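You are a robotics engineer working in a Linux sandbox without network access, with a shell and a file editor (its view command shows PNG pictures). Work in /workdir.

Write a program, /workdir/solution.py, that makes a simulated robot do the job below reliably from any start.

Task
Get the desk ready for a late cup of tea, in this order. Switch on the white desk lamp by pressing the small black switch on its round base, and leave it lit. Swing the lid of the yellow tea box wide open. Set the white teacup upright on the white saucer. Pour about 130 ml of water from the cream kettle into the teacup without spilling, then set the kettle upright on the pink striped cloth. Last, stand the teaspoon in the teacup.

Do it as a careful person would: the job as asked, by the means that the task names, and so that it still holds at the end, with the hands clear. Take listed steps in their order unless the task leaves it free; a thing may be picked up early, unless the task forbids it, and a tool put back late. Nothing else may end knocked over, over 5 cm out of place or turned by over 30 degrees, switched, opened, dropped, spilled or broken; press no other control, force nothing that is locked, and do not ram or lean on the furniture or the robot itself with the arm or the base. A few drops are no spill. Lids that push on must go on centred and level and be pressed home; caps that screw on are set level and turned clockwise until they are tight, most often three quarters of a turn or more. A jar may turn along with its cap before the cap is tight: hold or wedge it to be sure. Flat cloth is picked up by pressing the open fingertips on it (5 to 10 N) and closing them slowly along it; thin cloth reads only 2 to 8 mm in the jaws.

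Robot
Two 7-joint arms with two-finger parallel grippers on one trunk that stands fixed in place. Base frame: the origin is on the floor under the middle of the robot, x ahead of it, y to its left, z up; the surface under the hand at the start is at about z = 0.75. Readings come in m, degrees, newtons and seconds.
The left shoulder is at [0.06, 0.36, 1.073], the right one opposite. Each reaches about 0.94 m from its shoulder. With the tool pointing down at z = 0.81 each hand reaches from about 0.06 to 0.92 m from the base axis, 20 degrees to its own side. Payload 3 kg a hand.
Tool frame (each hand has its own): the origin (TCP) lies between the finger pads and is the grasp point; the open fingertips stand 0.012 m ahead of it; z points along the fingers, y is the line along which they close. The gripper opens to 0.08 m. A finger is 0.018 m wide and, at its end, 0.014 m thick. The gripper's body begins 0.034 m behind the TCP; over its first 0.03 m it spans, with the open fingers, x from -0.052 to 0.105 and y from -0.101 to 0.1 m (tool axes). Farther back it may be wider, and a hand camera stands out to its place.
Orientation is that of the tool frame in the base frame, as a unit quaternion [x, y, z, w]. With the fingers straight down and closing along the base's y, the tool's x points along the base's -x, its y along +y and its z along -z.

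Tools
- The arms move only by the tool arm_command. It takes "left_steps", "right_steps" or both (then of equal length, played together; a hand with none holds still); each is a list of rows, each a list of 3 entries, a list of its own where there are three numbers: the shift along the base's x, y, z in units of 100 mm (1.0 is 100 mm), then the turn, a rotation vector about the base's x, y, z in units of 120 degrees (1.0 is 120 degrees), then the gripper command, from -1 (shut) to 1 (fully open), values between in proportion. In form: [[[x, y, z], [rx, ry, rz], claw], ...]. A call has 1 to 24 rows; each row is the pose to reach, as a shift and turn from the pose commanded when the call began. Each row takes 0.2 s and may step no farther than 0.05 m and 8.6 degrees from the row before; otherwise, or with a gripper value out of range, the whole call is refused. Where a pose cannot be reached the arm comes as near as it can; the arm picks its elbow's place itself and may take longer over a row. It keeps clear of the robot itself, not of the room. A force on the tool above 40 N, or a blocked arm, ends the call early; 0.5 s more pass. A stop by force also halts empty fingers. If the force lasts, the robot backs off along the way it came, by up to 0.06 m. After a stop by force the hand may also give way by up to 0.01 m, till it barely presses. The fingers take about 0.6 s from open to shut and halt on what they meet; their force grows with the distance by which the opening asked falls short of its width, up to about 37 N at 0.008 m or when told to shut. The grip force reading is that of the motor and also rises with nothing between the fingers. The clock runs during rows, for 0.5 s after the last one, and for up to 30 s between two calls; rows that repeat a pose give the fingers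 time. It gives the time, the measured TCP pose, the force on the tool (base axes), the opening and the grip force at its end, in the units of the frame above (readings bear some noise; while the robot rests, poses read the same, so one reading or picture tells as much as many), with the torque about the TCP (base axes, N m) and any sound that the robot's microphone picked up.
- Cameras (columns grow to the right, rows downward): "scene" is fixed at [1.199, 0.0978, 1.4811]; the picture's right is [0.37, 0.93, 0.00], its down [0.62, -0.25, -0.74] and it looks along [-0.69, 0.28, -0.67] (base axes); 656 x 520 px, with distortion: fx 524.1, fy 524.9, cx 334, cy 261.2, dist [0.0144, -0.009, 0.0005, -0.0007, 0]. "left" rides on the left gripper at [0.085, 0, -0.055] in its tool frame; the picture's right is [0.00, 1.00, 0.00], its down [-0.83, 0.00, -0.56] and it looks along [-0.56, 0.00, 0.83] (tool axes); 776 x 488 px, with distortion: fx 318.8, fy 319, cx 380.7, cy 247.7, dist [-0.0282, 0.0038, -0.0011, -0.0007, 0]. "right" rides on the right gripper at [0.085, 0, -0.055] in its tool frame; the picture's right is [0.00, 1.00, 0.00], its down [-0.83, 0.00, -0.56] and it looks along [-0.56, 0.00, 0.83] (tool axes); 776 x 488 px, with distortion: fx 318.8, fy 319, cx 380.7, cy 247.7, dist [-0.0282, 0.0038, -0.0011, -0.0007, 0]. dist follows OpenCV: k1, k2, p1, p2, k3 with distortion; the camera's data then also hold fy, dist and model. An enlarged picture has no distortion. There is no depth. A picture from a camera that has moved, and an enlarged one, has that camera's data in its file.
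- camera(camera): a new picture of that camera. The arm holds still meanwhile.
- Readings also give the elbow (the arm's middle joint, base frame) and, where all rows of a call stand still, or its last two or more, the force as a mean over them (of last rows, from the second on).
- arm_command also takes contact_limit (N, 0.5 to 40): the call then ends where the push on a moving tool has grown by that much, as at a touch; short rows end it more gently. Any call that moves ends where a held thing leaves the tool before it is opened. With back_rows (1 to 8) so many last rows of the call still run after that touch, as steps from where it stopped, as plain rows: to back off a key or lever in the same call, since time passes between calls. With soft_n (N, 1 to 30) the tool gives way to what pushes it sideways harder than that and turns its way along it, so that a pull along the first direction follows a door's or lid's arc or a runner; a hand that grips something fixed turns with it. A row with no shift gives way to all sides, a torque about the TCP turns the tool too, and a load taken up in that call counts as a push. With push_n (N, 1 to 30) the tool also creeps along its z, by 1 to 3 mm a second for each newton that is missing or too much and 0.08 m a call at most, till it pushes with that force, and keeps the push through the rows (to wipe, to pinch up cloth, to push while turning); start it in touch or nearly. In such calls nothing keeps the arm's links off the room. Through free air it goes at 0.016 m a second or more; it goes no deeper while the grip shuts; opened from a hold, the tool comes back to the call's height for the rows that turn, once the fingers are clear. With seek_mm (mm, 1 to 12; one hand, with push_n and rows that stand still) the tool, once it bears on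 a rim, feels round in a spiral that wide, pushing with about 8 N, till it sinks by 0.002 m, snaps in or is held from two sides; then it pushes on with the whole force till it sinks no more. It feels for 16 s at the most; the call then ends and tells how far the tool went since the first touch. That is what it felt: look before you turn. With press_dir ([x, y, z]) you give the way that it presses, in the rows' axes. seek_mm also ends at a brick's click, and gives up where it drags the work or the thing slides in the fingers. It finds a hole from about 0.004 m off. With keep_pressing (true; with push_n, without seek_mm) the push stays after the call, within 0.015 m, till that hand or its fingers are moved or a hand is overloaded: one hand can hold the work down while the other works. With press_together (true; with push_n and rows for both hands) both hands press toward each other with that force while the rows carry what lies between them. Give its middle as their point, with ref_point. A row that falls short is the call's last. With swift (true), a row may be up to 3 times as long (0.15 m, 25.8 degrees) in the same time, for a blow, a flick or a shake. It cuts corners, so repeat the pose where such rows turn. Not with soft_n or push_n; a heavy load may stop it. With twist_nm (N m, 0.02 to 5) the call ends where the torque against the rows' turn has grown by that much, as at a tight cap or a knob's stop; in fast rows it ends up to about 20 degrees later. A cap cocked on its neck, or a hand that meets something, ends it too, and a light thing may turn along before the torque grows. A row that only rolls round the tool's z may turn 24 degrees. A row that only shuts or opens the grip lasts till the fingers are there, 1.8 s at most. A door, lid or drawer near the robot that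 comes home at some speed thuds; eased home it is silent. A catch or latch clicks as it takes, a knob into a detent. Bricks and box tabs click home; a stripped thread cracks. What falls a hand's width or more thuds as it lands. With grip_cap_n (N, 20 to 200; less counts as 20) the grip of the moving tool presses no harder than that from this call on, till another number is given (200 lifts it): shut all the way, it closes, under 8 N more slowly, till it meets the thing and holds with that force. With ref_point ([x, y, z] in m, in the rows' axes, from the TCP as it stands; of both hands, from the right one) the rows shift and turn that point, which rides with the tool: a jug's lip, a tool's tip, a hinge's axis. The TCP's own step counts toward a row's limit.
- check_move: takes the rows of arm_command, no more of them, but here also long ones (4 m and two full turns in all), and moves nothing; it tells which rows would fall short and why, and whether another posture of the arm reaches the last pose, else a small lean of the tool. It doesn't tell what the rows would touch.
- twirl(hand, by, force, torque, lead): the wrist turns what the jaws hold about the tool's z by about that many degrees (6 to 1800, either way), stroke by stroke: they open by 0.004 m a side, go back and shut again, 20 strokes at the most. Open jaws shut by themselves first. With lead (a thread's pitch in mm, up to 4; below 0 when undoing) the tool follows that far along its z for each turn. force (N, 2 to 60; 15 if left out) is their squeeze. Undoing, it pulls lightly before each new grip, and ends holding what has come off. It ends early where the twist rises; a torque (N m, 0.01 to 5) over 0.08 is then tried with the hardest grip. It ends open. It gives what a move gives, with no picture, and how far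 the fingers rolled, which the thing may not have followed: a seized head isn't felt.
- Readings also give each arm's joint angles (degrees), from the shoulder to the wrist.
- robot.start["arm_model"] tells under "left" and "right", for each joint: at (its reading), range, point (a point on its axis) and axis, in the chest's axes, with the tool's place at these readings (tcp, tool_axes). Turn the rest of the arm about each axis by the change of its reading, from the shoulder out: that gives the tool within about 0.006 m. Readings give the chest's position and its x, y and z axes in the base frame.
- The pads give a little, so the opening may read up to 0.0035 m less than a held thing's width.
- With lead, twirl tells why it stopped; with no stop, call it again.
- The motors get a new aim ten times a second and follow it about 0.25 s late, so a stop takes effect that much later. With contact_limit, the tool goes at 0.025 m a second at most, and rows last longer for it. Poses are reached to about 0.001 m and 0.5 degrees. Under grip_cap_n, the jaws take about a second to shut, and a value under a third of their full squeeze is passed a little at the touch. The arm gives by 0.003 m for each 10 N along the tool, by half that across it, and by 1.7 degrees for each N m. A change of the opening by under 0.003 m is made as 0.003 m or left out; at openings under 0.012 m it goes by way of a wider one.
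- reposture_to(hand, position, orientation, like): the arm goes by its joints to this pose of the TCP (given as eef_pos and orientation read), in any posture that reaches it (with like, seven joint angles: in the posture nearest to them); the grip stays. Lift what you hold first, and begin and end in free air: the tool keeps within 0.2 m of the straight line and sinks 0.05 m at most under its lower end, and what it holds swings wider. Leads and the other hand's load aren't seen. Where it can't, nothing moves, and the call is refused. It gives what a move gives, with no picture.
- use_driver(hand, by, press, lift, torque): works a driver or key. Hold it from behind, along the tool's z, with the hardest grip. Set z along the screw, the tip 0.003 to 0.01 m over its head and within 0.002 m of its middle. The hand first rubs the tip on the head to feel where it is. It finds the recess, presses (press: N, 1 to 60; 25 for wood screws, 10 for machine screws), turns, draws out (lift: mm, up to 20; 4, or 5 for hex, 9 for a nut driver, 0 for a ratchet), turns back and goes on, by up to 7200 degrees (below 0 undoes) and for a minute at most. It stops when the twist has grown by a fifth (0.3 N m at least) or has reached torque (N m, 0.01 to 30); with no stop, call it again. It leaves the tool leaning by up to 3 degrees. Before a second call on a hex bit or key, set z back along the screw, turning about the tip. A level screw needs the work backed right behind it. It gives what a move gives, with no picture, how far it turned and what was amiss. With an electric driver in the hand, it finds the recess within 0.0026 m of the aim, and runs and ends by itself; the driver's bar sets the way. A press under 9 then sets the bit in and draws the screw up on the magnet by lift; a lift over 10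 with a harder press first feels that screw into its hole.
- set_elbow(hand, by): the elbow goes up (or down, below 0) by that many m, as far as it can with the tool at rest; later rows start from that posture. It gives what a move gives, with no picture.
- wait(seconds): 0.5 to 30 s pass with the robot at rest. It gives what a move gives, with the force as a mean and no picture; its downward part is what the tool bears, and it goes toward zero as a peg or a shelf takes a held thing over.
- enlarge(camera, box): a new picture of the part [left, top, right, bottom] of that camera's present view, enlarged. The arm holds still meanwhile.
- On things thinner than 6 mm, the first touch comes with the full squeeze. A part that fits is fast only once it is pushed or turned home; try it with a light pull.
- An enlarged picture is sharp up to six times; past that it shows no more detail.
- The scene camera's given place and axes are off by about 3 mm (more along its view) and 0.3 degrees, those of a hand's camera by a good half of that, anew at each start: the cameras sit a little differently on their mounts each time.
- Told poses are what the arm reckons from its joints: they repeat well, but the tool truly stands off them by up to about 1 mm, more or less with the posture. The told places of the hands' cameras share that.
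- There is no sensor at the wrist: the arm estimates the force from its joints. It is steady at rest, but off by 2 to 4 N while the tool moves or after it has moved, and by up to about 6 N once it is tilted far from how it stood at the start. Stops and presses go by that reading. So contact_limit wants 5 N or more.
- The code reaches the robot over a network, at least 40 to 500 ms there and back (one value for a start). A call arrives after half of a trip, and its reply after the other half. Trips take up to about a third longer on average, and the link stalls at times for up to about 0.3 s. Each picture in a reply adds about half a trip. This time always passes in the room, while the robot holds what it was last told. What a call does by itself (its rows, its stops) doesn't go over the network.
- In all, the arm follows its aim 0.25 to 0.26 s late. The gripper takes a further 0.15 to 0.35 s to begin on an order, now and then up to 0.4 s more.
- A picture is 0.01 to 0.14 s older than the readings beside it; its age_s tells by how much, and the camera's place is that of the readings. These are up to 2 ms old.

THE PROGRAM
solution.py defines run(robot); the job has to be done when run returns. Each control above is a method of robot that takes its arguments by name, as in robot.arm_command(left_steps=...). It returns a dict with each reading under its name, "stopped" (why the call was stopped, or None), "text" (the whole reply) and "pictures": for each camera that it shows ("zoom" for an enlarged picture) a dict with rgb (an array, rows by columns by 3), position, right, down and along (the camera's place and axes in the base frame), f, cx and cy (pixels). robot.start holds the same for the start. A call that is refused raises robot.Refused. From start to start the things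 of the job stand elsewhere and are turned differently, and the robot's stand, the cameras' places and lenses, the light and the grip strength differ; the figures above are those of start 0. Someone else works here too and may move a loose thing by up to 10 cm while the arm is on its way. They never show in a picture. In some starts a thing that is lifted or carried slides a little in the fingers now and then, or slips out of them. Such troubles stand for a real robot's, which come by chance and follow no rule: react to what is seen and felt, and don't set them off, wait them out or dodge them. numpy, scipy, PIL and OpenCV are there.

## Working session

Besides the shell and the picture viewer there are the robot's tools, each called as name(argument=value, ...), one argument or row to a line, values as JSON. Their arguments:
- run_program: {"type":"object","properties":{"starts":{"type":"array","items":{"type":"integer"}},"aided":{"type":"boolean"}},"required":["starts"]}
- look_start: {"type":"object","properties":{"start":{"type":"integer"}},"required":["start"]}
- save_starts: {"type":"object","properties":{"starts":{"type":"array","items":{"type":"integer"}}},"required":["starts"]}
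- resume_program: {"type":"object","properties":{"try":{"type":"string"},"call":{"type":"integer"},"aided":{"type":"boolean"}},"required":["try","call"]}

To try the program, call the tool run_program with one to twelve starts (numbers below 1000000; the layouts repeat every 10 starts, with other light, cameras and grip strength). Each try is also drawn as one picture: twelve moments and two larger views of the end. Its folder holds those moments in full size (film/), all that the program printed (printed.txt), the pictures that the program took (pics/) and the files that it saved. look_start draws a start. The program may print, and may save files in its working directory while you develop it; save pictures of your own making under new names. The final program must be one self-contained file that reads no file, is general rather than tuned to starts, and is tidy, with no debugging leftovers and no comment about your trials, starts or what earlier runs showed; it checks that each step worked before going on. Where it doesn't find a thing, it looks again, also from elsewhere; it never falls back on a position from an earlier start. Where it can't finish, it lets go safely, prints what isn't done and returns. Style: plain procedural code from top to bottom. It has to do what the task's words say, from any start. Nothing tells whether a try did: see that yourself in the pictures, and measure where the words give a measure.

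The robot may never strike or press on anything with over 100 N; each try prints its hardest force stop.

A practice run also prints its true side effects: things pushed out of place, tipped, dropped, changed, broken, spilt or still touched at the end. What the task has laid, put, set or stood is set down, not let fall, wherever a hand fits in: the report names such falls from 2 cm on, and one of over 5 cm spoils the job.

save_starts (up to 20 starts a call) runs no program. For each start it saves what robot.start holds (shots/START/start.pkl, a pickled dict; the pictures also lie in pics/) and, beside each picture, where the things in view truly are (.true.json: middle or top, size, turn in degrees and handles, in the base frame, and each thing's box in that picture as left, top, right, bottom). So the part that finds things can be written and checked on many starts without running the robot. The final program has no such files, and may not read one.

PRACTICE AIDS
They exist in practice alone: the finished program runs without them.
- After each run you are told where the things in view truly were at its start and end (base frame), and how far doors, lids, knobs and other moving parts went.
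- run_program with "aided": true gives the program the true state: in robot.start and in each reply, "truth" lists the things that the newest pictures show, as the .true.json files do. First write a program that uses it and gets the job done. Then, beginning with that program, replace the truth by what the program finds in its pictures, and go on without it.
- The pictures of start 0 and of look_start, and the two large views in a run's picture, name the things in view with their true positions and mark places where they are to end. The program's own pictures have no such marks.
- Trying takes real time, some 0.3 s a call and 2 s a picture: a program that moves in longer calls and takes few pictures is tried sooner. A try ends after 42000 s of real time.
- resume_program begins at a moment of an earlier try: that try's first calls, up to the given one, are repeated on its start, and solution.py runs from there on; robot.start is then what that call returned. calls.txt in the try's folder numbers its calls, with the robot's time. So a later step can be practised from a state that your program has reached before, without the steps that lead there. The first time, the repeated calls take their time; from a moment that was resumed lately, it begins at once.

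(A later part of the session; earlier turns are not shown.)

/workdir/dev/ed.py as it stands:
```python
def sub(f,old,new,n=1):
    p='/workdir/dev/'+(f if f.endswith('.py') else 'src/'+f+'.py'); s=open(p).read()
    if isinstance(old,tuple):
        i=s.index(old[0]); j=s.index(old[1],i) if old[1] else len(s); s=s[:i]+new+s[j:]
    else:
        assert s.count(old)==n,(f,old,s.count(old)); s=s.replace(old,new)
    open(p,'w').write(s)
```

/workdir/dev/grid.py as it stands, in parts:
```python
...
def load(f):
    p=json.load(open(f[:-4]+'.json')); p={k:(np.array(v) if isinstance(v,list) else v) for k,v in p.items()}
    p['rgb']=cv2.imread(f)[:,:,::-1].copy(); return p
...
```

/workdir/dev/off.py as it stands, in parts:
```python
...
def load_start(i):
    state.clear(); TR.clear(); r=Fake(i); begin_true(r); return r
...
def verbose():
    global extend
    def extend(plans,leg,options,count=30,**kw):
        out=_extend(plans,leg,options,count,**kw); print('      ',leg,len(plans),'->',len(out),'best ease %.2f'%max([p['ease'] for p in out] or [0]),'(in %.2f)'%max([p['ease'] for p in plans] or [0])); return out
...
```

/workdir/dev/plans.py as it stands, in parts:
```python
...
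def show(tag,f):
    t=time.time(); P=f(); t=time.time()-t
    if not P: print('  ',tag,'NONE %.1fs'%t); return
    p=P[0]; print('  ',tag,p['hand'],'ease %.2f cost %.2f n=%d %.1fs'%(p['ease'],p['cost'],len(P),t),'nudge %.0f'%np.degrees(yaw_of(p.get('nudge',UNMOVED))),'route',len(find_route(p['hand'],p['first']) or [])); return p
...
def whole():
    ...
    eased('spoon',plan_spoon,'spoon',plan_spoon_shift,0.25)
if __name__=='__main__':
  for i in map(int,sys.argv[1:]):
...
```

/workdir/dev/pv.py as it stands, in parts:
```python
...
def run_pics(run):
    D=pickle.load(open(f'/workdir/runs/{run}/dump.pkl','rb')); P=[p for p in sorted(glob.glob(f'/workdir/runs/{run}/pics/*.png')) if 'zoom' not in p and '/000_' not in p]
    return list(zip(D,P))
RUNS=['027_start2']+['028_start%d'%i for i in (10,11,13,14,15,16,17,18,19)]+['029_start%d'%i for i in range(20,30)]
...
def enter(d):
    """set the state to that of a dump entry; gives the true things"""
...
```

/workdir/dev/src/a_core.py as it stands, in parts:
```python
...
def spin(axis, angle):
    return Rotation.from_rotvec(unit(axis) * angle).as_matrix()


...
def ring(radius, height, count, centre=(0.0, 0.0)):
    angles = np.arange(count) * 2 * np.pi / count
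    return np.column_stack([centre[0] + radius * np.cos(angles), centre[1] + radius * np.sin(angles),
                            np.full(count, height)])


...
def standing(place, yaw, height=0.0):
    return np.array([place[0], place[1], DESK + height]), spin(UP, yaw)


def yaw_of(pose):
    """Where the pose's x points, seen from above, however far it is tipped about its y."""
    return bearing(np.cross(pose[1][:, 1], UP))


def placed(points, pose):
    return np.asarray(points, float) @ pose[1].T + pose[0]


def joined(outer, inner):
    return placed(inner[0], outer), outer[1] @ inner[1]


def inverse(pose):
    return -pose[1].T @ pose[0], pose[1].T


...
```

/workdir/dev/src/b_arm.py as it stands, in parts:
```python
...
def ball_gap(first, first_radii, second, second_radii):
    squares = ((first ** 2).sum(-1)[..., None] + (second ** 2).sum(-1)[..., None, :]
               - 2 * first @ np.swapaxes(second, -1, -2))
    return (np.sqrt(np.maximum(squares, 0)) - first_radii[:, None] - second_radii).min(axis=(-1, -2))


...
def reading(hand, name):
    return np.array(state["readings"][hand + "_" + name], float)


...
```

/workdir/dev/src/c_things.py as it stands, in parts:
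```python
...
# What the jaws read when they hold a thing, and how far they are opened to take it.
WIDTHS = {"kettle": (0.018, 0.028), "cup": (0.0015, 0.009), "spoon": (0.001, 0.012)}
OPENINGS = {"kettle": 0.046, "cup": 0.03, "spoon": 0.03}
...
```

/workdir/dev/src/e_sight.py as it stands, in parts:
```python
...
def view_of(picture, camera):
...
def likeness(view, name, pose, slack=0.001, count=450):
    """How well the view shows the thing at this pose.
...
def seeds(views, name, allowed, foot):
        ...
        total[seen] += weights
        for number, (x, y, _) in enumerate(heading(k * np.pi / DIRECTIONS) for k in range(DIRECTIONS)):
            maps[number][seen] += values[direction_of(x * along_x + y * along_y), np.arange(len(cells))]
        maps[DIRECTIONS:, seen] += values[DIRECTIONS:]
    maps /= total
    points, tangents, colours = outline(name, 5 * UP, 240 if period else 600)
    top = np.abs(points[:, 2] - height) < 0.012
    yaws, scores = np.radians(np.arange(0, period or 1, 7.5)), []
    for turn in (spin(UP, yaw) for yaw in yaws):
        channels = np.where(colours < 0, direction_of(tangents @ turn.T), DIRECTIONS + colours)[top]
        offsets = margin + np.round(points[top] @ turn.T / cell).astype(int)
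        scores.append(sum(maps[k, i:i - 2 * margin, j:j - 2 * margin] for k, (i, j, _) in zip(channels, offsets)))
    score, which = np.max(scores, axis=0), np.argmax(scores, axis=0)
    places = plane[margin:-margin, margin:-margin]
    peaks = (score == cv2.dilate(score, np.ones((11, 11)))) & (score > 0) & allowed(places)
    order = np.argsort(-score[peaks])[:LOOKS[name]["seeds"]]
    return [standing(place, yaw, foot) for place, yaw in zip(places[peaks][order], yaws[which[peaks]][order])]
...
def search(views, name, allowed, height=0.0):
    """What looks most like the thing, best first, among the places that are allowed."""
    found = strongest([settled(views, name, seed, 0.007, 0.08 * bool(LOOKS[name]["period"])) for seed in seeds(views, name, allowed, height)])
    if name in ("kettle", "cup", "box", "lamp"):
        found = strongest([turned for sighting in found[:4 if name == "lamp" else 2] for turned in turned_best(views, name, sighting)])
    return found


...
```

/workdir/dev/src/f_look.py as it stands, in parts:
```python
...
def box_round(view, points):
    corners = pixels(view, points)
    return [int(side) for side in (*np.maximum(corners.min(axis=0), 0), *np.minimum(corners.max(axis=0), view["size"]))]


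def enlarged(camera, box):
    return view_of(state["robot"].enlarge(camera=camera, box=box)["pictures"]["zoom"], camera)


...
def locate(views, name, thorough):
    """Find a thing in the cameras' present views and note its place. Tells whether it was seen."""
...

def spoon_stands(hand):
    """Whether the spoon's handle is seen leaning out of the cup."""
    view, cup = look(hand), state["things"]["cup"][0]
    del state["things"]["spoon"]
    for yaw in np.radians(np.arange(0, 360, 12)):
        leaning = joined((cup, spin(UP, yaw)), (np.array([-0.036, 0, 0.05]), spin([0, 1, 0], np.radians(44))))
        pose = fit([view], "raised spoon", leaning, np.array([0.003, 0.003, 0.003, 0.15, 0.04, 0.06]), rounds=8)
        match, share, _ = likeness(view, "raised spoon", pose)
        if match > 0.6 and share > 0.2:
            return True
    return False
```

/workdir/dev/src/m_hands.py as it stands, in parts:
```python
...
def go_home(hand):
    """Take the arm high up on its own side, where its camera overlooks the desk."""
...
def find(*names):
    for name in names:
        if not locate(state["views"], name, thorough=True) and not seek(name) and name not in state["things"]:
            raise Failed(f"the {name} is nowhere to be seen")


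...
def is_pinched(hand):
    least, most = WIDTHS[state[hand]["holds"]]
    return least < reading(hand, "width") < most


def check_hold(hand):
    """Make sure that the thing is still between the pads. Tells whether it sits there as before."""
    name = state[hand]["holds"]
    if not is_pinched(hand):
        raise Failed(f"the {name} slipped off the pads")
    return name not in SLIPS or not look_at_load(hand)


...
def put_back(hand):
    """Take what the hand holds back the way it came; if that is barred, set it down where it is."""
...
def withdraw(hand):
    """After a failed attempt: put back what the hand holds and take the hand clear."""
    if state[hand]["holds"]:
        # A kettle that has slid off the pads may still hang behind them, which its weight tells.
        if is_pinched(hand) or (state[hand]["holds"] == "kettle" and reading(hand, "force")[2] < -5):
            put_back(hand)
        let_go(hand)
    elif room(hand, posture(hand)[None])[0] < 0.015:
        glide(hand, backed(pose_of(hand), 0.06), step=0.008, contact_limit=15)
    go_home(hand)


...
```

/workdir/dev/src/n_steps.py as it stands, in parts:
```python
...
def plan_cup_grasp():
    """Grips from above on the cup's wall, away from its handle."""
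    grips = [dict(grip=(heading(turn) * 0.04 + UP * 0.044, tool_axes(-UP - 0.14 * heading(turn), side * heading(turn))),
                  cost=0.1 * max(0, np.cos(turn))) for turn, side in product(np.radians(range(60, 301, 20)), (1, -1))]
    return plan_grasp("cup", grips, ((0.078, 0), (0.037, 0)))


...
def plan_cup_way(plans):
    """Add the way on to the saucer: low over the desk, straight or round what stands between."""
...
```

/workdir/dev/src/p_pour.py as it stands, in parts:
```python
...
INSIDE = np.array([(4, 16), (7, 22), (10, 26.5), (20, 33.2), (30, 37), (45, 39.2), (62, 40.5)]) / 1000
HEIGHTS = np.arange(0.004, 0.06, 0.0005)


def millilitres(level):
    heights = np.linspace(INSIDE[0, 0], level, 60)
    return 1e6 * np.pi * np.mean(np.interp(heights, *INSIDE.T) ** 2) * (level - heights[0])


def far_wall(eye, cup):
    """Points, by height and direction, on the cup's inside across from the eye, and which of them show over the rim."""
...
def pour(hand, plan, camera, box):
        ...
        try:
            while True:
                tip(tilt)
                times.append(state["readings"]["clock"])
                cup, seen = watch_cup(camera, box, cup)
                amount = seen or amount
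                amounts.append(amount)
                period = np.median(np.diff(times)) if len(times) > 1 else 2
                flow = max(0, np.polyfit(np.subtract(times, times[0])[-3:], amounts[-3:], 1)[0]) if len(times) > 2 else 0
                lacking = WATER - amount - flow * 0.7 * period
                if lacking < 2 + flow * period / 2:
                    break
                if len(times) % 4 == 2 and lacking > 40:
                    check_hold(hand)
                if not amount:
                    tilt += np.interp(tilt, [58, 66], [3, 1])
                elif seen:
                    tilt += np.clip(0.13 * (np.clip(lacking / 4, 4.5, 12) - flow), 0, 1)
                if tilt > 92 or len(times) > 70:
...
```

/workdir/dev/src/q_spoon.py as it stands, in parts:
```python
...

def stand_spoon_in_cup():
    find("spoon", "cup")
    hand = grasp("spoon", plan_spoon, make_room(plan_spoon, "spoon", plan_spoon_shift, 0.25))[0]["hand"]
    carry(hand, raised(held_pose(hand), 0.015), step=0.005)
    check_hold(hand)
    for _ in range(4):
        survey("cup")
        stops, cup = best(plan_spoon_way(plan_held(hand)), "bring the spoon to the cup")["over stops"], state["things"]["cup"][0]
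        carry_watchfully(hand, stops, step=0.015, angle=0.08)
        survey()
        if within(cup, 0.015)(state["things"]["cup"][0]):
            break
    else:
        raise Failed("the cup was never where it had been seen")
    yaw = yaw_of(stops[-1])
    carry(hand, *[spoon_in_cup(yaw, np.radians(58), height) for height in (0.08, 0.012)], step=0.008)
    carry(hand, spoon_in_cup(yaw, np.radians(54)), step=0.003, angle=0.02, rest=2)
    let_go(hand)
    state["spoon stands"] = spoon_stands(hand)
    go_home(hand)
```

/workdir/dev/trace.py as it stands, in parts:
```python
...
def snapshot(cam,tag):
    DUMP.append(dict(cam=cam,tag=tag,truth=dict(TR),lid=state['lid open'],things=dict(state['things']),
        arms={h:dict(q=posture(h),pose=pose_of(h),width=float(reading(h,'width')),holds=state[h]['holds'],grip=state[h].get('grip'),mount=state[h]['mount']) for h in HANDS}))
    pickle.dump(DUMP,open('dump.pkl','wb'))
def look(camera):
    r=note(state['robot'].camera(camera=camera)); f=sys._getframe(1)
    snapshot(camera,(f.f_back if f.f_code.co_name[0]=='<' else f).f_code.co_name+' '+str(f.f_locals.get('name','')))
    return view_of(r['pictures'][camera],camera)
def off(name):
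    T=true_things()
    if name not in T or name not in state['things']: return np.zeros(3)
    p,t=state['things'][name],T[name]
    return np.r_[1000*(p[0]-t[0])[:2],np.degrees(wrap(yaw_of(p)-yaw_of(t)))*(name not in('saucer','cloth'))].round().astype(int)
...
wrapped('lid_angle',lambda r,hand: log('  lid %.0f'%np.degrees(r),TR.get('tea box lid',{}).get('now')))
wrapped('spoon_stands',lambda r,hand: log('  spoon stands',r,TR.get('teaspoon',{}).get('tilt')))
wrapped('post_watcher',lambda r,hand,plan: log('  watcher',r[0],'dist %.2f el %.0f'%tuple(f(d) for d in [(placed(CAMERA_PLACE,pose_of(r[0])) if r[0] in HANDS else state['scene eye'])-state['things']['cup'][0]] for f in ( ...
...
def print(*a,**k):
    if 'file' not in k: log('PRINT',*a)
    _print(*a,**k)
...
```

```bash
cd /workdir && python3 - <<'E'
exec(open('dev/ed.py').read())
sub('c_things','"cup": (0.0015, 0.009), "spoon": (0.001, 0.012)}','"cup": (0.0005, 0.009), "spoon": (0.0003, 0.012)}')
sub('m_hands','''        # A kettle that has slid off the pads may still hang behind them, which its weight tells.
        if is_pinched(hand) or (state[hand]["holds"] == "kettle" and reading(hand, "force")[2] < -5):
            put_back(hand)
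''','''        # Shut jaws may still hold the thin spoon, and a kettle may hang behind the pads, which its weight tells.
        if is_pinched(hand) or state[hand]["holds"] == "spoon" or reading(hand, "force")[2] < -8:
            put_back(hand)
''')
sub('p_pour','''HEIGHTS = np.arange(0.004, 0.06, 0.0005)


def millilitres(level):
    heights = np.linspace(INSIDE[0, 0], level, 60)
    return 1e6 * np.pi * np.mean(np.interp(heights, *INSIDE.T) ** 2) * (level - heights[0])
''','''HEIGHTS = np.arange(0.004, 0.06, 0.0005)
# The water line shows this much higher on the wall than the water's mean level.
MENISCUS = 0.002


def millilitres(line):
    heights = np.linspace(INSIDE[0, 0], max(line - MENISCUS, INSIDE[0, 0] + 0.001), 60)
    return 1e6 * np.pi * np.mean(np.interp(heights, *INSIDE.T) ** 2) * (heights[-1] - heights[0])
''')
sub('p_pour','''amounts[-3:], 1)[0]) if len(times) > 2 else 0
''','''amounts[-3:], 1)[0]) if len(times) > 2 else 4
''')
sub('p_pour','if lacking < 2 + flow * period / 2:','if lacking < 1 + flow * period / 2:')
sub('f_look',('def spoon_stands(hand):','    for yaw in'),'''def spoon_stands(view):
    """Whether the spoon's handle is seen leaning out of the cup."""
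    cup = state["things"]["cup"][0]
''')
sub('q_spoon','''def stand_spoon_in_cup():
    find("spoon", "cup")
''','''def stand_spoon_in_cup():
    if state["attempt"] and not locate(state["views"], "spoon", thorough=True):
        box = box_round(state["views"][0], placed(np.vstack([ring(0.11, height, 12) for height in (0, 0.1)]), state["things"]["cup"]))
        state["spoon stands"] = spoon_stands(enlarged("scene", box))
        if state["spoon stands"]:
            return
    find("spoon", "cup")
''')
sub('q_spoon','''    state["spoon stands"] = spoon_stands(hand)
''','''    del state["things"]["spoon"]
    state["spoon stands"] = spoon_stands(look(hand))
''')
E
cat dev/src/e_sight.py | sed -n 1,140p; grep -n "raised spoon" -r dev/src
```

```text
# ---------------------------------------------------------------- matching shapes to pictures

# A view is a picture with its camera's data, the robot's bulk at that moment and maps, at several
# scales, of where the picture has edges of each direction and each of the colours (-1 to 1, in bytes).
DIRECTIONS = 12
LEVELS = 5


def tones_of(rgb, blur=0.8):
    red, green, blue = cv2.split(np.log(cv2.GaussianBlur(rgb.astype(np.float32), (0, 0), blur) + 12))
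    return np.dstack([(red + green + blue) / 3, red - green, np.maximum(blue - green, -1.3)])


def edge_maps(tones):
    slopes = np.array([cv2.Sobel(tones, cv2.CV_32F, *order) for order in ((1, 0), (0, 1))]) * np.float32([1, 1.5, 1.2]) / 8
    dx, dy = np.take_along_axis(slopes, (slopes ** 2).sum(axis=0).argmax(axis=2)[None, ..., None], axis=3)[..., 0]
    steep = np.hypot(dx, dy)
    thin = cv2.Canny(np.int16(dx * 5000), np.int16(dy * 5000), 35, 70, L2gradient=True) > 0
    off = wrap(2 * (np.arctan2(dx, -dy)[thin] - np.arange(DIRECTIONS)[:, None] * np.pi / DIRECTIONS)) / 2
    maps = np.zeros((DIRECTIONS, *steep.shape), np.float32)
    maps[:, thin] = (steep / (steep + 0.035))[thin] * np.clip(1.3 - np.abs(off) / 0.3, 0, 1)
    return maps


def view_of(picture, camera):
    tones = tones_of(picture["rgb"])
    edges, levels = edge_maps(tones), []
    hues = tones @ COLOUR_AXES
    colours = [1 / (1 + (((hues - np.float32(middle)) / np.float32(spread)) ** 2).sum(axis=2) ** 2) for middle, spread in COLOURS]
    for level in range(LEVELS):
        lines = [(cv2.GaussianBlur(edge, (0, 0), 1) - cv2.GaussianBlur(edge, (0, 0), 3)) * 4.5 * 2 ** level for edge in edges]
        levels.append(np.array([np.uint8(128.5 + 127 * np.clip(values, -1, 1)) for values in lines + colours]))
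        edges, colours = ([cv2.pyrDown(values) for values in group] for group in (edges, colours))
    view = {"eye": np.array(picture["position"]), "axes": np.column_stack([picture[key] for key in ("right", "down", "along")]),
            "focal": np.array([picture["f"], picture.get("fy") or picture["f"]]), "middle": np.array([picture["cx"], picture["cy"]]),
            "dist": (0,) * 5 if picture.get("dist") is None else picture["dist"], "size": np.array(tones.shape[1::-1]),
            "camera": camera, "tones": tones, "levels": levels, "balls": np.zeros((0, 4)), "solids": []}
    if camera == "scene":
        view["eye"] = np.median(state["scene eyes"] or [view["eye"]], axis=0)
    for hand in HANDS:
        width = reading(hand, "width")
        centres, radii = arm_balls(hand, posture(hand)[None], width, np.zeros((0, 4)))
        view["balls"] = np.vstack([view["balls"], np.column_stack([centres[0], radii])[:len(ARM_BALLS) if hand == camera else None]])
        if hand == camera:
            view["tool"] = tool = joined((view["eye"], view["axes"]), inverse((CAMERA_PLACE, CAMERA_AXES)))
            view["eye"] = placed(CAMERA_PLACE + state[hand]["mount"], tool)
            view["solids"] = [(PALM, tool)] + [(FINGER, joined(tool, (np.array([0, side * width / 2, 0]), np.diag([side, side, 1.0]))))
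                                               for side in (-1, 1)]
    return view


def pixels(view, points):
    local = (points - view["eye"]) @ view["axes"]
    depth = np.maximum(local[..., 2], 1e-3)
    x, y = np.clip(local[..., 0] / depth, -2, 2), np.clip(local[..., 1] / depth, -2, 2)
    k1, k2, p1, p2, k3 = view["dist"]
    r2 = x * x + y * y
    scale = 1 + r2 * (k1 + r2 * (k2 + r2 * k3))
    bent = np.stack([x * scale + 2 * p1 * x * y + p2 * (r2 + 2 * x * x), y * scale + p1 * (r2 + 2 * y * y) + 2 * p2 * x * y], axis=-1)
    return bent * view["focal"] + view["middle"]


def in_frame(view, points):
    spots = pixels(view, points)
    return ((spots > 3) & (spots < view["size"] - 4)).all(axis=-1)


def direction_of(steps):
    return np.round(np.arctan2(steps[..., 1], steps[..., 0]) * DIRECTIONS / np.pi).astype(int) % DIRECTIONS


def look_up(view, level, points, channels):
    """The values of a view's maps at points (n, m, 3)."""
    maps = view["levels"][level]
    spots = np.clip(pixels(view, points) / 2 ** level, 0, np.array(maps.shape[:0:-1]) - 1)
    spots[..., 1] += channels * maps.shape[1]
    return (cv2.remap(maps.reshape(-1, maps.shape[2]), spots.astype(np.float32), None, cv2.INTER_LINEAR) - 128.0) / 127


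def behind(parts, eye, points, owners=-1, colours=None):
    """Which points the parts hide from the eye.

    For the parts' own points, owners and colours tell what each lies on; where parts of one colour
    overlap, the points of the first count, whichever is in front.
    """
    hidden = np.zeros(len(points), bool)
    gaps = sight_gap(eye[None], points + 0.1 * unit(points - eye), np.array([piece["middle"] for piece in parts]),
                     np.array([piece["size"] for piece in parts]))[0]
    for number, piece in enumerate(parts):
        alike = np.zeros(len(points), bool) if colours is None else colours == piece["colour"]
        close = np.flatnonzero((gaps[:, number] < 0.001) & np.where(alike, number < owners, number != owners) & ~hidden)
        if len(close):
            normals, offsets = piece["planes"][:, :3], piece["planes"][:, 3] - 0.0003
            start, end = points[close] @ normals.T + offsets, normals @ eye + offsets
            crossing = start / (start - end + 1e-12)
            enters = np.maximum(np.where(end < start, crossing, -1).max(axis=1), -1.0 * alike[close])
            hidden[close] = enters < np.where(end < start, 1, crossing).min(axis=1)
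    return hidden


def unhidden(eye, points, balls, solids=(), but=()):
    """Which points are hidden from the eye neither by the balls and solids nor by a thing that is not named."""
    if "lamp" in state["things"]:
        balls = np.vstack([balls, np.column_stack([placed(SHADE[:, :3], state["things"]["lamp"]), SHADE[:, 3]])])
    seen = sight_gap(eye[None], points, balls[:, :3], balls[:, 3]).min(axis=-1)[0] > 0
    things = [(SHAPES[name], pose) for name, pose in whereabouts().items() if name not in but and name in ("kettle", "cup", "box")]
    for parts, pose in [*solids, *things]:
        seen[seen] = ~behind(parts, placed(eye, inverse(pose)), placed(points[seen], inverse(pose)))
    return seen


def in_sight(view, points, but=()):
    return in_frame(view, points) & unhidden(view["eye"], points, view["balls"], view["solids"], but)


def spread_over(sizes, count):
    """Evenly spaced samples of pieces of these sizes: the piece of each, and how far into it that lies."""
    ends = np.cumsum(sizes)
    at = (np.arange(count) + 0.5) / count * ends[-1]
    which = np.searchsorted(ends, at)
    return which, (ends[which] - at) / sizes[which]


def outline(name, eye, count=450):
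    """What an eye sees of a thing, in its own frame: points, the edges' tangents and the faces' colours (-1 on edges)."""
    parts, edges, faces = SHAPES[name], [], []
    for number, piece in enumerate(parts):
        facing = piece["planes"] @ np.r_[eye, 1]
        shown = (facing[piece["faces"]] > 0).sum(axis=1)
        ends = piece["edges"][((shown == 1) | ((shown == 2) & piece["sharp"])) & (piece["colour"] != WOOD)]
        edges.append((ends, np.linalg.norm(ends[:, 1] - ends[:, 0], axis=1) * piece["stress"], np.full(len(ends), number)))
        if piece["colour"] is not None:
            corners = piece["triangles"][facing > 0]
            area = np.linalg.norm(np.cross(corners[:, 1] - corners[:, 0], corners[:, 2] - corners[:, 0]), axis=1)
            area *= facing[facing > 0] / np.linalg.norm(eye - corners[:, 0], axis=1) * piece["stress"] ** 1.5
            faces.append((corners, area, np.full(len(area), number)))
    ends, lengths, edge_owners = (np.concatenate(column) for column in zip(*edges))
    corners, areas, face_owners = (np.concatenate(column) for column in zip(*faces))
dev/src/f_look.py:179:        pose = fit([view], "raised spoon", leaning, np.array([0.003, 0.003, 0.003, 0.15, 0.04, 0.06]), rounds=8)
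dev/src/f_look.py:180:        match, share, _ = likeness(view, "raised spoon", pose)
dev/src/d_shapes.py:74:SHAPES["raised spoon"] = SHAPES["spoon"][:-1]
dev/src/d_shapes.py:86:    ("raised spoon", 0, 0, 0.7, 0.35, 0.7, 0, 0),
```

```bash
cd /workdir && python3 - <<'E'
exec(open('dev/ed.py').read())
sub('m_hands','''    if state[hand]["holds"]:
        # Shut''','''    name = state[hand]["holds"]
    if name:
        # Shut''')
sub('m_hands','''state[hand]["holds"] == "spoon" or reading(hand, "force")[2] < -8:''','''name == "spoon" or (name == "kettle" and reading(hand, "force")[2] < -5):''')
E
cat > /tmp/t1.py <<'E'
exec(open('/workdir/dev/pv.py').read())
load_start(2)
for run in RUNS:
    D=pickle.load(open(f'/workdir/runs/{run}/dump.pkl','rb'))
    idx=[i for i,d in enumerate(D) if d['cam']=='scene' and d['tag'].startswith('run')]
    if not idx: continue
    d,p=run_pics(run)[idx[0]]; n=int(p.split('/')[-1][:3])
    z=f'/workdir/runs/{run}/pics/{n+1:03d}_zoom.png'
    if not os.path.exists(z): continue
    T=enter(d); state['things'].pop('spoon',None); v=view_of(load(z),'scene'); cup=T['cup'][0]; best_=(0,0)
    for yaw in np.radians(np.arange(0, 360, 12)):
        leaning = joined((cup, spin(UP, yaw)), (np.array([-0.036, 0, 0.05]), spin([0, 1, 0], np.radians(44))))
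        pose = fit([v], "raised spoon", leaning, np.array([0.003, 0.003, 0.003, 0.15, 0.04, 0.06]), rounds=8)
        m,s,_=likeness(v,"raised spoon",pose)
        if s>0.2: best_=max(best_,(m,s))
    print(run,'tilt',d['truth']['teaspoon'].get('tilt'),np.round(best_,2))
E
RUNS='03[29]' python3 /tmp/t1.py
```

```text
032_start40 tilt 0 [0.34 0.4 ]
032_start41 tilt 44 [2.04 0.35]
032_start42 tilt 43 [2.4  0.22]
032_start43 tilt 43 [1.22 0.39]
032_start44 tilt 44 [1.52 0.33]
032_start45 tilt 43 [1.66 0.35]
032_start46 tilt 43 [1.52 0.35]
032_start47 tilt 0 [0.75 0.4 ]
032_start48 tilt 44 [1.36 0.33]
032_start49 tilt 43 [1.75 0.29]
039_start50 tilt 44 [1.85 0.34]
039_start51 tilt 45 [1.88 0.33]
039_start52 tilt 46 [0.84 0.4 ]
039_start53 tilt 43 [1.17 0.39]
039_start54 tilt 45 [2.05 0.34]
039_start55 tilt 44 [2.05 0.35]
039_start56 tilt 0 [0.11 0.36]
039_start57 tilt 43 [0.83 0.37]
039_start58 tilt 0 [0.25 0.34]
039_start59 tilt 44 [1.46 0.3 ]
```

```bash
cd /workdir && python3 - <<'E'
exec(open('dev/ed.py').read())
sub('f_look','def spoon_stands(view):','def spoon_stands(view, least):')
sub('f_look','if match > 0.6 and share > 0.2:','if match > least and share > 0.2:')
sub('q_spoon','spoon_stands(enlarged("scene", box))','spoon_stands(enlarged("scene", box), 0.8)')
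sub('q_spoon','spoon_stands(look(hand))','spoon_stands(look(hand), 0.6)')
E
sed -i "s/wrapped('spoon_stands',lambda r,hand:/wrapped('spoon_stands',lambda r,*a:/" dev/trace.py
cat dev/off.py; cat > /tmp/t2.py <<'E'
exec(open('/workdir/dev/off.py').read())
for i in range(10):
    load_start(i); T=state['things']; D=joined(T['box'],(np.zeros(3),spin(UP,np.pi))); D=standing(T['box'][0],yaw_of(T['box'])+np.pi)
    s=''
    for n in ('kettle','cup','saucer','spoon','cloth','lamp'):
        p=joined(inverse(D),T[n]); s+=' %s (%.0f,%.0f,%.0f)'%(n,1000*p[0][0],1000*p[0][1],np.degrees(yaw_of(p)))
    r=joined(inverse(D),UNMOVED); print(i,'robot (%.0f,%.0f,%.0f)'%(1000*r[0][0],1000*r[0][1],np.degrees(yaw_of(r))),s)
E
python3 /tmp/t2.py
```

```text
import sys; sys.path.insert(0,"/workdir/dev")
import pickle,json,glob,os
for f in sorted(glob.glob('/workdir/dev/src/[a-y]_*.py'))+['/workdir/dev/truth.py']: exec(compile(open(f).read(),f,'exec'))
np.set_printoptions(precision=3,suppress=True,linewidth=200)
class Refused(Exception): pass
class Fake:
    Refused=Refused
    def __init__(s,i):
        s.start=pickle.load(open(f'/workdir/shots/{i}/start.pkl','rb')); s.start['truth']=[t for c in ('scene','left','right') for t in json.load(open(f'/workdir/shots/{i}/pics/000_{c}.true.json'))['things']]
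def load_start(i):
    state.clear(); TR.clear(); r=Fake(i); begin_true(r); return r
def put(hand,q):
    R=dict(state['readings']); p,a=tool_pose(hand,q); R[hand+'_joint angles']=np.degrees(q); R[hand+'_eef_pos']=p; R[hand+'_orientation']=Rotation.from_matrix(a).as_quat(); state['readings']=R
def fake_travel(hand,goal):
    route=find_route(hand,goal) or find_route(hand,goal,0.012)
    if not route: print('   NO ROUTE',hand)
    put(hand,goal); return route
_extend=extend
def verbose():
    global extend
    def extend(plans,leg,options,count=30,**kw):
        out=_extend(plans,leg,options,count,**kw); print('      ',leg,len(plans),'->',len(out),'best ease %.2f'%max([p['ease'] for p in out] or [0]),'(in %.2f)'%max([p['ease'] for p in plans] or [0])); return out
def why(hand,q,opening=None,load=None,gone=()):
    c,r=arm_balls(hand,q[None],opening,load); c=c[0]; out=[]
    for n,cy in obstacles().items():
        if n in gone: continue
        g=np.array([cylinder_gap(c[9:],*y)-r[9:] for y in cy]); k=np.unravel_index(g.argmin(),g.shape)
        if g.min()<0.03: out.append((n,int(k[0]),int(k[1])+9,round(float(g.min())*1000)))
    return out,'lim',int(np.degrees(limit_room(hand,q))),'low',int(1000*(c[9:,2]-r[9:]-DESK).min())
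def trace(p,leg,q,pose,**kw):
    tr,able=follow(p['hand'],q[None],[[pose,*p[leg]]])
    for k in range(0,tr.shape[1],max(1,tr.shape[1]//10)): print('   ',k,np.degrees(tr[0,k]).round(),why(p['hand'],tr[0,k],**kw))

FULL={'cup':'teacup','kettle':'kettle','spoon':'teaspoon'}
real_bare=desk_is_bare
def desk_is_bare(p): return real_bare(p) if state['views'] else True
0 robot (-699,70,-45)  kettle (-324,-105,76) cup (-113,25,95) saucer (-79,-170,-90) spoon (-24,-356,14) cloth (-239,-380,91) lamp (299,-43,125)
1 robot (-650,170,0)  kettle (-260,-199,177) cup (-239,20,-86) saucer (-80,-170,-90) spoon (-34,-326,-9) cloth (-240,-380,90) lamp (298,-44,125)
2 robot (-650,120,0)  kettle (-290,-170,0) cup (-177,12,21) saucer (-80,-170,-90) spoon (-50,-320,90) cloth (-240,-380,90) lamp (298,-43,125)
3 robot (-700,170,0)  kettle (-290,-170,0) cup (-372,11,69) saucer (-80,-170,-90) spoon (-82,-324,32) cloth (-240,-380,90) lamp (298,-44,125)
4 robot (-650,120,0)  kettle (-334,-180,21) cup (-276,28,-161) saucer (-80,-170,-90) spoon (-35,-348,6) cloth (-240,-380,90) lamp (298,-44,125)
5 robot (-700,69,-45)  kettle (-289,-170,0) cup (-322,-17,-179) saucer (-80,-170,-90) spoon (-22,-339,-10) cloth (-240,-381,90) lamp (298,-44,125)
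6 robot (-650,120,0)  kettle (-290,-170,0) cup (-187,33,-145) saucer (-80,-170,-90) spoon (-35,-330,-21) cloth (-240,-380,90) lamp (298,-43,125)
7 robot (-650,120,0)  kettle (-297,-213,179) cup (-259,18,-133) saucer (-57,-142,-180) spoon (-82,-355,168) cloth (-240,-380,90) lamp (298,-44,125)
8 robot (-650,70,0)  kettle (-317,-67,80) cup (-147,32,2) saucer (-80,-170,-90) spoon (-46,-369,170) cloth (-240,-380,90) lamp (298,-43,125)
9 robot (-650,120,0)  kettle (-290,-170,0) cup (-259,4,-96) saucer (-80,-170,-90) spoon (-60,-291,-5) cloth (-240,-380,90) lamp (298,-43,125)
```

```bash
cd /workdir && nproc; cat > dev/synth.py <<'E'
src=open('/workdir/dev/plans.py').read(); exec(src[:src.index("if __name__")])
def synth(k):
    g=np.random.default_rng(1000+k); load_start(int(g.integers(60))); u=g.uniform
    rob=np.array([g.choice([-.65,-.7]),g.choice([.07,.12,.17]),0]),spin(UP,np.radians(g.choice([0,0,0,-45])))
    if yaw_of(rob)<-0.1: rob=np.array([-.7,g.choice([.02,.07,.12]),0]),rob[1]
    while True:
        L=dict(box=(0,0,180),lamp=(298,-43,125),cloth=(-240,-380,90),kettle=(u(-350,-230),u(-230,-60),u(-180,180)),cup=(u(-380,-100),u(-40,50),u(-180,180)),
           saucer=(-80+u(-30,30),-170+u(-30,30),0),spoon=(u(-100,-10),u(-380,-280),u(-180,180)))
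        T={n:standing(np.array(v[:2])/1000,np.radians(v[2])) for n,v in L.items()}
        def balls(n): return placed(LOADS[n][:,:3],T[n])[:,:2],LOADS[n][:,3]
        B={n:balls(n) for n in LOADS}; B['saucer']=T['saucer'][0][None,:2],np.array([.076]); B['box']=np.array([[0,.02],[0,-.02]]),np.array([.04,.04]); B['cloth']=T['cloth'][0][None,:2],np.array([.085])
        if min(ball_gap(*B[a],*B[b]) for a in B for b in B if a<b and {a,b}!={'kettle','cloth'})>0.012: break
    state['things']={n:joined(inverse(rob),p) for n,p in T.items()}
    return 'robot',rob[0][:2],round(np.degrees(yaw_of(rob))),{n:np.round(L[n]).astype(int).tolist() for n in ('kettle','cup','saucer','spoon')}
if __name__=='__main__':
  for k in map(int,sys.argv[1:]):
    print('L',k,*synth(k),flush=True)
    try: whole()
    except Failed as e: print('   FAILED',e)
    sys.stdout.flush()
E
export OMP_NUM_THREADS=1 OPENBLAS_NUM_THREADS=1; (python3 dev/synth.py $(seq 0 2 59) > /tmp/sy0.txt 2>&1 &) ; (python3 dev/synth.py $(seq 1 2 59) > /tmp/sy1.txt 2>&1 &) ; sleep 400; cat /tmp/sy0.txt | head -30; grep -c ^L /tmp/sy?.txt
```

```text
2
L 0 robot [-0.7   0.17] 0 {'kettle': [-232, -116, -79], 'cup': [-323, 16, 55], 'saucer': [-56, -142, 0], 'spoon': [-86, -310, -19]}
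   lamp right ease 0.83 cost 0.54 n=1 4.0s nudge 0 route 2
   lid left ease 0.72 cost 0.35 n=40 0.4s nudge 0 route 3
   cup right ease 0.21 cost 0.58 n=18 4.3s nudge 0 route 3
   kettle right ease 0.93 cost 0.61 n=29 5.4s nudge 0 route 2
      yaws [-79, -119, -99]
      watcher scene dist 1.39 el 35 az -152 0.0s
   spoon right ease 0.04 cost 0.57 n=12 0.4s nudge 0 route 3
      shift right ease 0.72 cost 0.43 n=26 4.8s nudge 0 route 3
       to [ 0.468 -0.286  0.75 ] -19.0 top 0.84
      then spoon right ease 0.96 cost 0.58 n=28 3.6s nudge 0 route 3
L 2 robot [-0.65  0.17] 0 {'kettle': [-334, -179, 89], 'cup': [-264, -9, 23], 'saucer': [-82, -148, 0], 'spoon': [-39, -334, -32]}
   lamp right ease 0.83 cost 0.45 n=1 4.7s nudge 0 route 2
   lid left ease 1.00 cost 0.16 n=60 0.5s nudge 0 route 3
   cup left ease 0.82 cost 0.31 n=58 6.4s nudge 0 route 2
   kettle right ease 1.00 cost 0.58 n=30 5.0s nudge 0 route 2
      yaws [89, 149, 129]
      watcher scene dist 1.07 el 58 az -118 0.0s
   spoon right ease 1.00 cost 0.46 n=26 3.5s nudge 0 route 3
L 4 robot [-0.65  0.07] 0 {'kettle': [-333, -165, 43], 'cup': [-146, -29, 22], 'saucer': [-94, -151, 0], 'spoon': [-42, -359, -165]}
   lamp right ease 0.86 cost 0.50 n=1 4.0s nudge 0 route 2
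   lid left ease 0.43 cost 0.64 n=60 0.5s nudge 0 route 3
   cup left ease 1.00 cost 0.34 n=53 7.3s nudge 0 route 2
   kettle right ease 1.00 cost 0.84 n=30 6.2s nudge 0 route 2
      yaws [93, 133, 133]
      watcher scene dist 1.11 el 40 az 107 0.0s
   spoon right ease 1.00 cost 0.43 n=23 3.3s nudge 0 route 2
L 6 robot [-0.65  0.07] 0 {'kettle': [-314, -190, 108], 'cup': [-286, -3, -52], 'saucer': [-70, -171, 0], 'spoon': [-22, -303, -150]}
   lamp right ease 0.91 cost 0.56 n=1 4.0s nudge 0 route 2
   lid left ease 1.00 cost 0.17 n=60 0.5s nudge 0 route 3
/tmp/sy0.txt:16
/tmp/sy1.txt:16
```

```bash
cd /workdir; pgrep -f synth.py; grep -c ^L /tmp/sy?.txt; cat > /tmp/sum.py <<'E'
import re,sys
for f in sys.argv[1:]:
    for b in open(f).read().split('\nL ')[0:]:
        L=b.split('\n'); k=L[0].replace('L ','').split()[0]; out=[]
        for l in L[1:]:
            w=l.split()
            if not w or w[0] in('yaws','to'): continue
            if w[0]=='watcher': out.append('W:'+w[1]); continue
            m=re.search(r'ease (\S+)',l); tag=' '.join(w[:2]) if w[0]=='then' else w[0]
            out.append(tag+' '+(m.group(1) if m else 'NONE' if 'NONE' in l else l.strip())+(' NOROUTE' if l.endswith('route 0') else ''))
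        print(k,' | '.join(out))
E
python3 /tmp/sum.py /tmp/sy0.txt /tmp/sy1.txt | sort -n
```

```text
/tmp/sy0.txt:30
/tmp/sy1.txt:30
0 lamp 0.83 | lid 0.72 | cup 0.21 | kettle 0.93 | W:scene | spoon 0.04 | shift 0.72 | then spoon 0.96
1 lamp 0.83 | lid 1.00 | cup 1.00 | kettle 1.00 | W:left | spoon 1.00
2 lamp 0.83 | lid 1.00 | cup 0.82 | kettle 1.00 | W:scene | spoon 1.00
3 lamp 0.86 | lid 0.92 | cup 1.00 | kettle 1.00 | W:left | spoon 1.00
4 lamp 0.86 | lid 0.43 | cup 1.00 | kettle 1.00 | W:scene | spoon 1.00
5 lamp 0.83 | lid 0.48 | cup 1.00 | kettle 0.17 | shift 1.00 | then kettle 0.74 | W:scene | spoon 0.49
6 lamp 0.91 | lid 1.00 | cup 1.00 | kettle 1.00 | W:scene | spoon 1.00
7 lamp 0.83 | lid 0.36 | cup 1.00 | kettle 0.98 | W:scene | spoon 0.08 | shift 0.35 | then spoon 0.61
8 lamp 0.83 | lid 1.00 | cup 0.59 | kettle 0.95 | W:scene | spoon 1.00
9 lamp 0.91 | lid 1.00 | cup 1.00 | kettle 1.00 | W:scene | spoon 1.00
10 lamp 0.86 | lid 1.00 | cup 1.00 | kettle 0.96 | W:scene | spoon 0.98
11 lamp 0.86 | lid 1.00 | cup 1.00 | kettle 1.00 | W:scene | spoon 1.00
12 lamp 0.83 | lid 0.23 | cup 1.00 | kettle 1.00 | W:right | spoon 0.87
13 lamp 0.70 | lid 1.00 | cup NONE
14 lamp 0.86 | lid 0.93 | cup 1.00 | kettle 1.00 | W:scene | spoon 0.35
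15 lamp 0.91 | lid 1.00 | cup 0.98 | kettle NONE | shift 0.32 | then kettle 0.68 | W:scene | spoon 0.90
16 lamp 0.86 | lid 1.00 | cup 0.98 | kettle 1.00 | W:left | spoon 0.95
17 lamp 0.83 | lid 1.00 | cup 0.93 | kettle 1.00 | W:left | spoon 0.04 | shift 0.36 | then spoon 0.72
18 lamp 0.05 | lid 1.00 | cup 0.77 | kettle 1.00 | W:scene | spoon 0.03 | shift 0.69 | then spoon 1.00
19 lamp 0.86 | lid 0.36 | cup 1.00 | kettle 1.00 | W:left | spoon 0.96
20 lamp 0.83 | lid 1.00 | cup 0.67 | kettle 0.31 | shift NONE | W:scene | spoon 0.98
21 lamp 0.86 | lid 1.00 | cup 1.00 | kettle 1.00 | W:scene | spoon 1.00
22 lamp 0.83 | lid 0.60 | cup 1.00 | kettle NONE | shift 0.66 | then kettle 0.69 | W:right | spoon 0.13 | shift 0.72 | then spoon 1.00
23 lamp 0.83 | lid 1.00 | cup 0.41 | kettle 0.91 | W:scene | spoon 1.00
24 lamp 0.83 | lid 0.54 | cup NONE
25 lamp 0.57 | lid 1.00 | cup 1.00 | kettle 0.80 | W:left | spoon 0.01 | shift 0.78 | then spoon 1.00
26 lamp 0.80 | lid 1.00 | cup 1.00 | kettle 0.49 | W:scene | spoon 1.00
27 lamp 0.91 | lid NONE | shift 0.84 | then lid 1.00 | cup 1.00 | kettle 1.00 | W:scene | spoon 0.47
28 lamp 0.83 | lid 1.00 | cup 0.84 | kettle 1.00 | W:scene | spoon 1.00
29 lamp 0.83 | lid 0.38 | cup 1.00 | kettle 0.84 | W:scene | spoon 0.36
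30 lamp 0.86 | lid 1.00 | cup 0.73 | kettle 1.00 | W:scene | spoon 1.00
31 lamp 0.83 | lid NONE | shift 0.98 | then lid 0.92 | cup 0.98 | kettle 1.00 | W:right | spoon NONE | shift 0.60 | then spoon 1.00
32 lamp 0.69 | lid 0.36 | cup 0.80 | kettle 0.32 | shift 0.72 | then kettle 0.71 | W:left | spoon 0.45
33 lamp 0.83 | lid 0.24 | cup 1.00 | kettle 1.00 | W:scene | spoon 0.63
34 lamp 0.83 | lid 1.00 | cup 0.89 | kettle 1.00 | W:scene | spoon 0.80
35 lamp 0.86 | lid 0.34 | cup NONE
36 lamp 0.83 | lid 0.98 | cup 0.18 | kettle 1.00 | W:left | spoon 0.78
37 lamp 0.86 | lid 0.65 | cup 0.80 | kettle 0.88 | W:scene | spoon 0.71
38 lamp 0.81 | lid 1.00 | cup 1.00 | kettle 1.00 | W:scene | spoon 0.70
39 lamp 0.32 | lid 0.36 | cup 0.62 | kettle 1.00 | W:left | spoon 0.69
40 lamp 0.83 | lid 0.41 | cup 1.00 | kettle 1.00 | W:scene | spoon NONE | shift 0.14 | then spoon 0.73
41 lamp 0.03 | lid 0.73 | cup 1.00 | kettle 1.00 | W:left | spoon 1.00
42 lamp 0.86 | lid 0.40 | cup 0.73 | kettle 0.44 | shift 1.00 | then kettle 1.00 | W:left | spoon 0.46
43 lamp 0.86 | lid 1.00 | cup 1.00 | kettle 1.00 | W:scene | spoon 0.07 | shift 0.84 | then spoon 1.00
44 lamp 0.83 | lid 1.00 | cup 1.00 | kettle 1.00 | W:scene | spoon 0.35
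45 lamp 0.02 | lid 1.00 | cup 0.76 | kettle 1.00 | W:scene | spoon 0.70
46 lamp 0.83 | lid 1.00 | cup 0.31 | kettle 1.00 | W:scene | spoon 1.00
47 lamp 0.83 | lid 1.00 | cup 1.00 | kettle NONE | shift 1.00 | then kettle 1.00 | W:scene | spoon NONE | shift NONE
48 lamp 0.83 | lid 1.00 | cup 1.00 | kettle 1.00 | W:left | spoon 1.00
49 lamp 0.83 | lid 0.85 | cup 0.60 | kettle 0.99 | W:scene | spoon 0.84
50 lamp 0.86 | lid 0.86 | cup 0.82 | kettle 1.00 | W:left | spoon 1.00
51 lamp NONE | lid 1.00 | cup 1.00 | kettle 1.00 | W:FAILED | spoon 1.00
52 lamp 0.86 | lid 0.48 | cup 1.00 | kettle 0.96 | W:scene | spoon 0.95
53 lamp 0.70 | lid 1.00 | cup 0.98 | kettle 0.47 | W:scene | spoon 1.00
54 lamp 0.83 | lid 1.00 | cup 0.57 | kettle 0.44 | shift 1.00 | then kettle 1.00 | W:scene | spoon 1.00
55 lamp 0.70 | lid 1.00 | cup 0.76 | kettle 0.46 | W:scene | spoon 1.00
56 lamp 0.35 | lid 0.62 | cup 0.80 | kettle 1.00 | W:scene | spoon 0.39
57 lamp 0.86 | lid 0.89 | cup 1.00 | kettle 1.00 | W:scene | spoon 0.28
58 lamp 0.80 | lid 1.00 | cup 0.80 | kettle NONE | shift 0.68 | then kettle 0.65 | W:scene | spoon NONE | shift 0.40 | then spoon 1.00
59 lamp 0.86 | lid 0.33 | cup 1.00 | kettle 1.00 | W:scene | spoon 0.73
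```

```bash
cd /workdir && grep -hE "^L (13|24|35|47|51|18|41|45|0|36|39) " /tmp/sy?.txt
```

```text
L 0 robot [-0.7   0.17] 0 {'kettle': [-232, -116, -79], 'cup': [-323, 16, 55], 'saucer': [-56, -142, 0], 'spoon': [-86, -310, -19]}
L 18 robot [-0.7   0.07] 0 {'kettle': [-271, -175, -49], 'cup': [-376, -31, 141], 'saucer': [-85, -159, 0], 'spoon': [-64, -347, -42]}
L 24 robot [-0.65  0.17] 0 {'kettle': [-306, -80, 45], 'cup': [-368, 40, 112], 'saucer': [-69, -186, 0], 'spoon': [-24, -338, 175]}
L 36 robot [-0.7   0.02] -45 {'kettle': [-345, -184, -46], 'cup': [-349, 32, 60], 'saucer': [-51, -167, 0], 'spoon': [-53, -312, 125]}
L 13 robot [-0.7   0.12] 0 {'kettle': [-269, -154, 76], 'cup': [-313, 7, 25], 'saucer': [-64, -167, 0], 'spoon': [-55, -372, 177]}
L 35 robot [-0.65  0.17] 0 {'kettle': [-255, -70, 7], 'cup': [-379, 39, -4], 'saucer': [-66, -186, 0], 'spoon': [-32, -348, -87]}
L 39 robot [-0.7   0.07] 0 {'kettle': [-284, -100, 72], 'cup': [-132, 20, 58], 'saucer': [-64, -170, 0], 'spoon': [-70, -318, -131]}
L 41 robot [-0.7   0.07] 0 {'kettle': [-310, -154, -46], 'cup': [-162, -25, -171], 'saucer': [-58, -152, 0], 'spoon': [-44, -374, -81]}
L 45 robot [-0.7   0.07] 0 {'kettle': [-338, -123, -90], 'cup': [-258, -6, -77], 'saucer': [-73, -169, 0], 'spoon': [-87, -341, -135]}
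L 47 robot [-0.7   0.17] 0 {'kettle': [-340, -165, 178], 'cup': [-239, -9, 53], 'saucer': [-89, -193, 0], 'spoon': [-91, -292, -171]}
L 51 robot [-0.7   0.07] 0 {'kettle': [-327, -198, 78], 'cup': [-238, 13, 135], 'saucer': [-58, -194, 0], 'spoon': [-49, -350, -169]}
```

```bash
cd /workdir && cat > /tmp/t3.py <<'E'
src=open('/workdir/dev/synth.py').read(); exec(src[:src.index("if __name__")])
verbose()
for k in (13,24,35):
    print(k,synth(k))
    for h in HANDS: go_home(h)
    state['lid open']=True; G=plan_cup_grasp(); print('   grasps',[(h,sum(p['hand']==h for p in G)) for h in HANDS]); show('cup',lambda: plan_cup_way(G))
for k in (51,45,41,18):
    print(k,synth(k))
    for h in HANDS: go_home(h)
    p=show('lamp',plan_lamp)
    if p: print(np.degrees(p['joints']).round(),p['opening'],why(p['hand'],p['joints'],p['opening']),why(p['hand'],p['first'],p['opening']))
    del state['things']['kettle']; UNSEEN.pop('kettle',0); p=show('lamp no kettle',plan_lamp)
    if p: print(np.degrees(p['joints']).round(),p['opening'],why(p['hand'],p['joints'],p['opening']))
E
python3 /tmp/t3.py 2>&1 | cut -c1-220
```

```text
Traceback (most recent call last):
  File "/tmp/t3.py", line 1, in <module>
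    src=open('/workdir/dev/synth.py').read(); exec(src[:src.index("if __name__")])
                                              ~~~~^^^^^^^^^^^^^^^^^^^^^^^^^^^^^^^^
  File "<string>", line 1
    src=open('/workdir/dev/plans.py').read(); exec(src[:src.index("
                                                                  ^
SyntaxError: unterminated string literal (detected at line 1)
```

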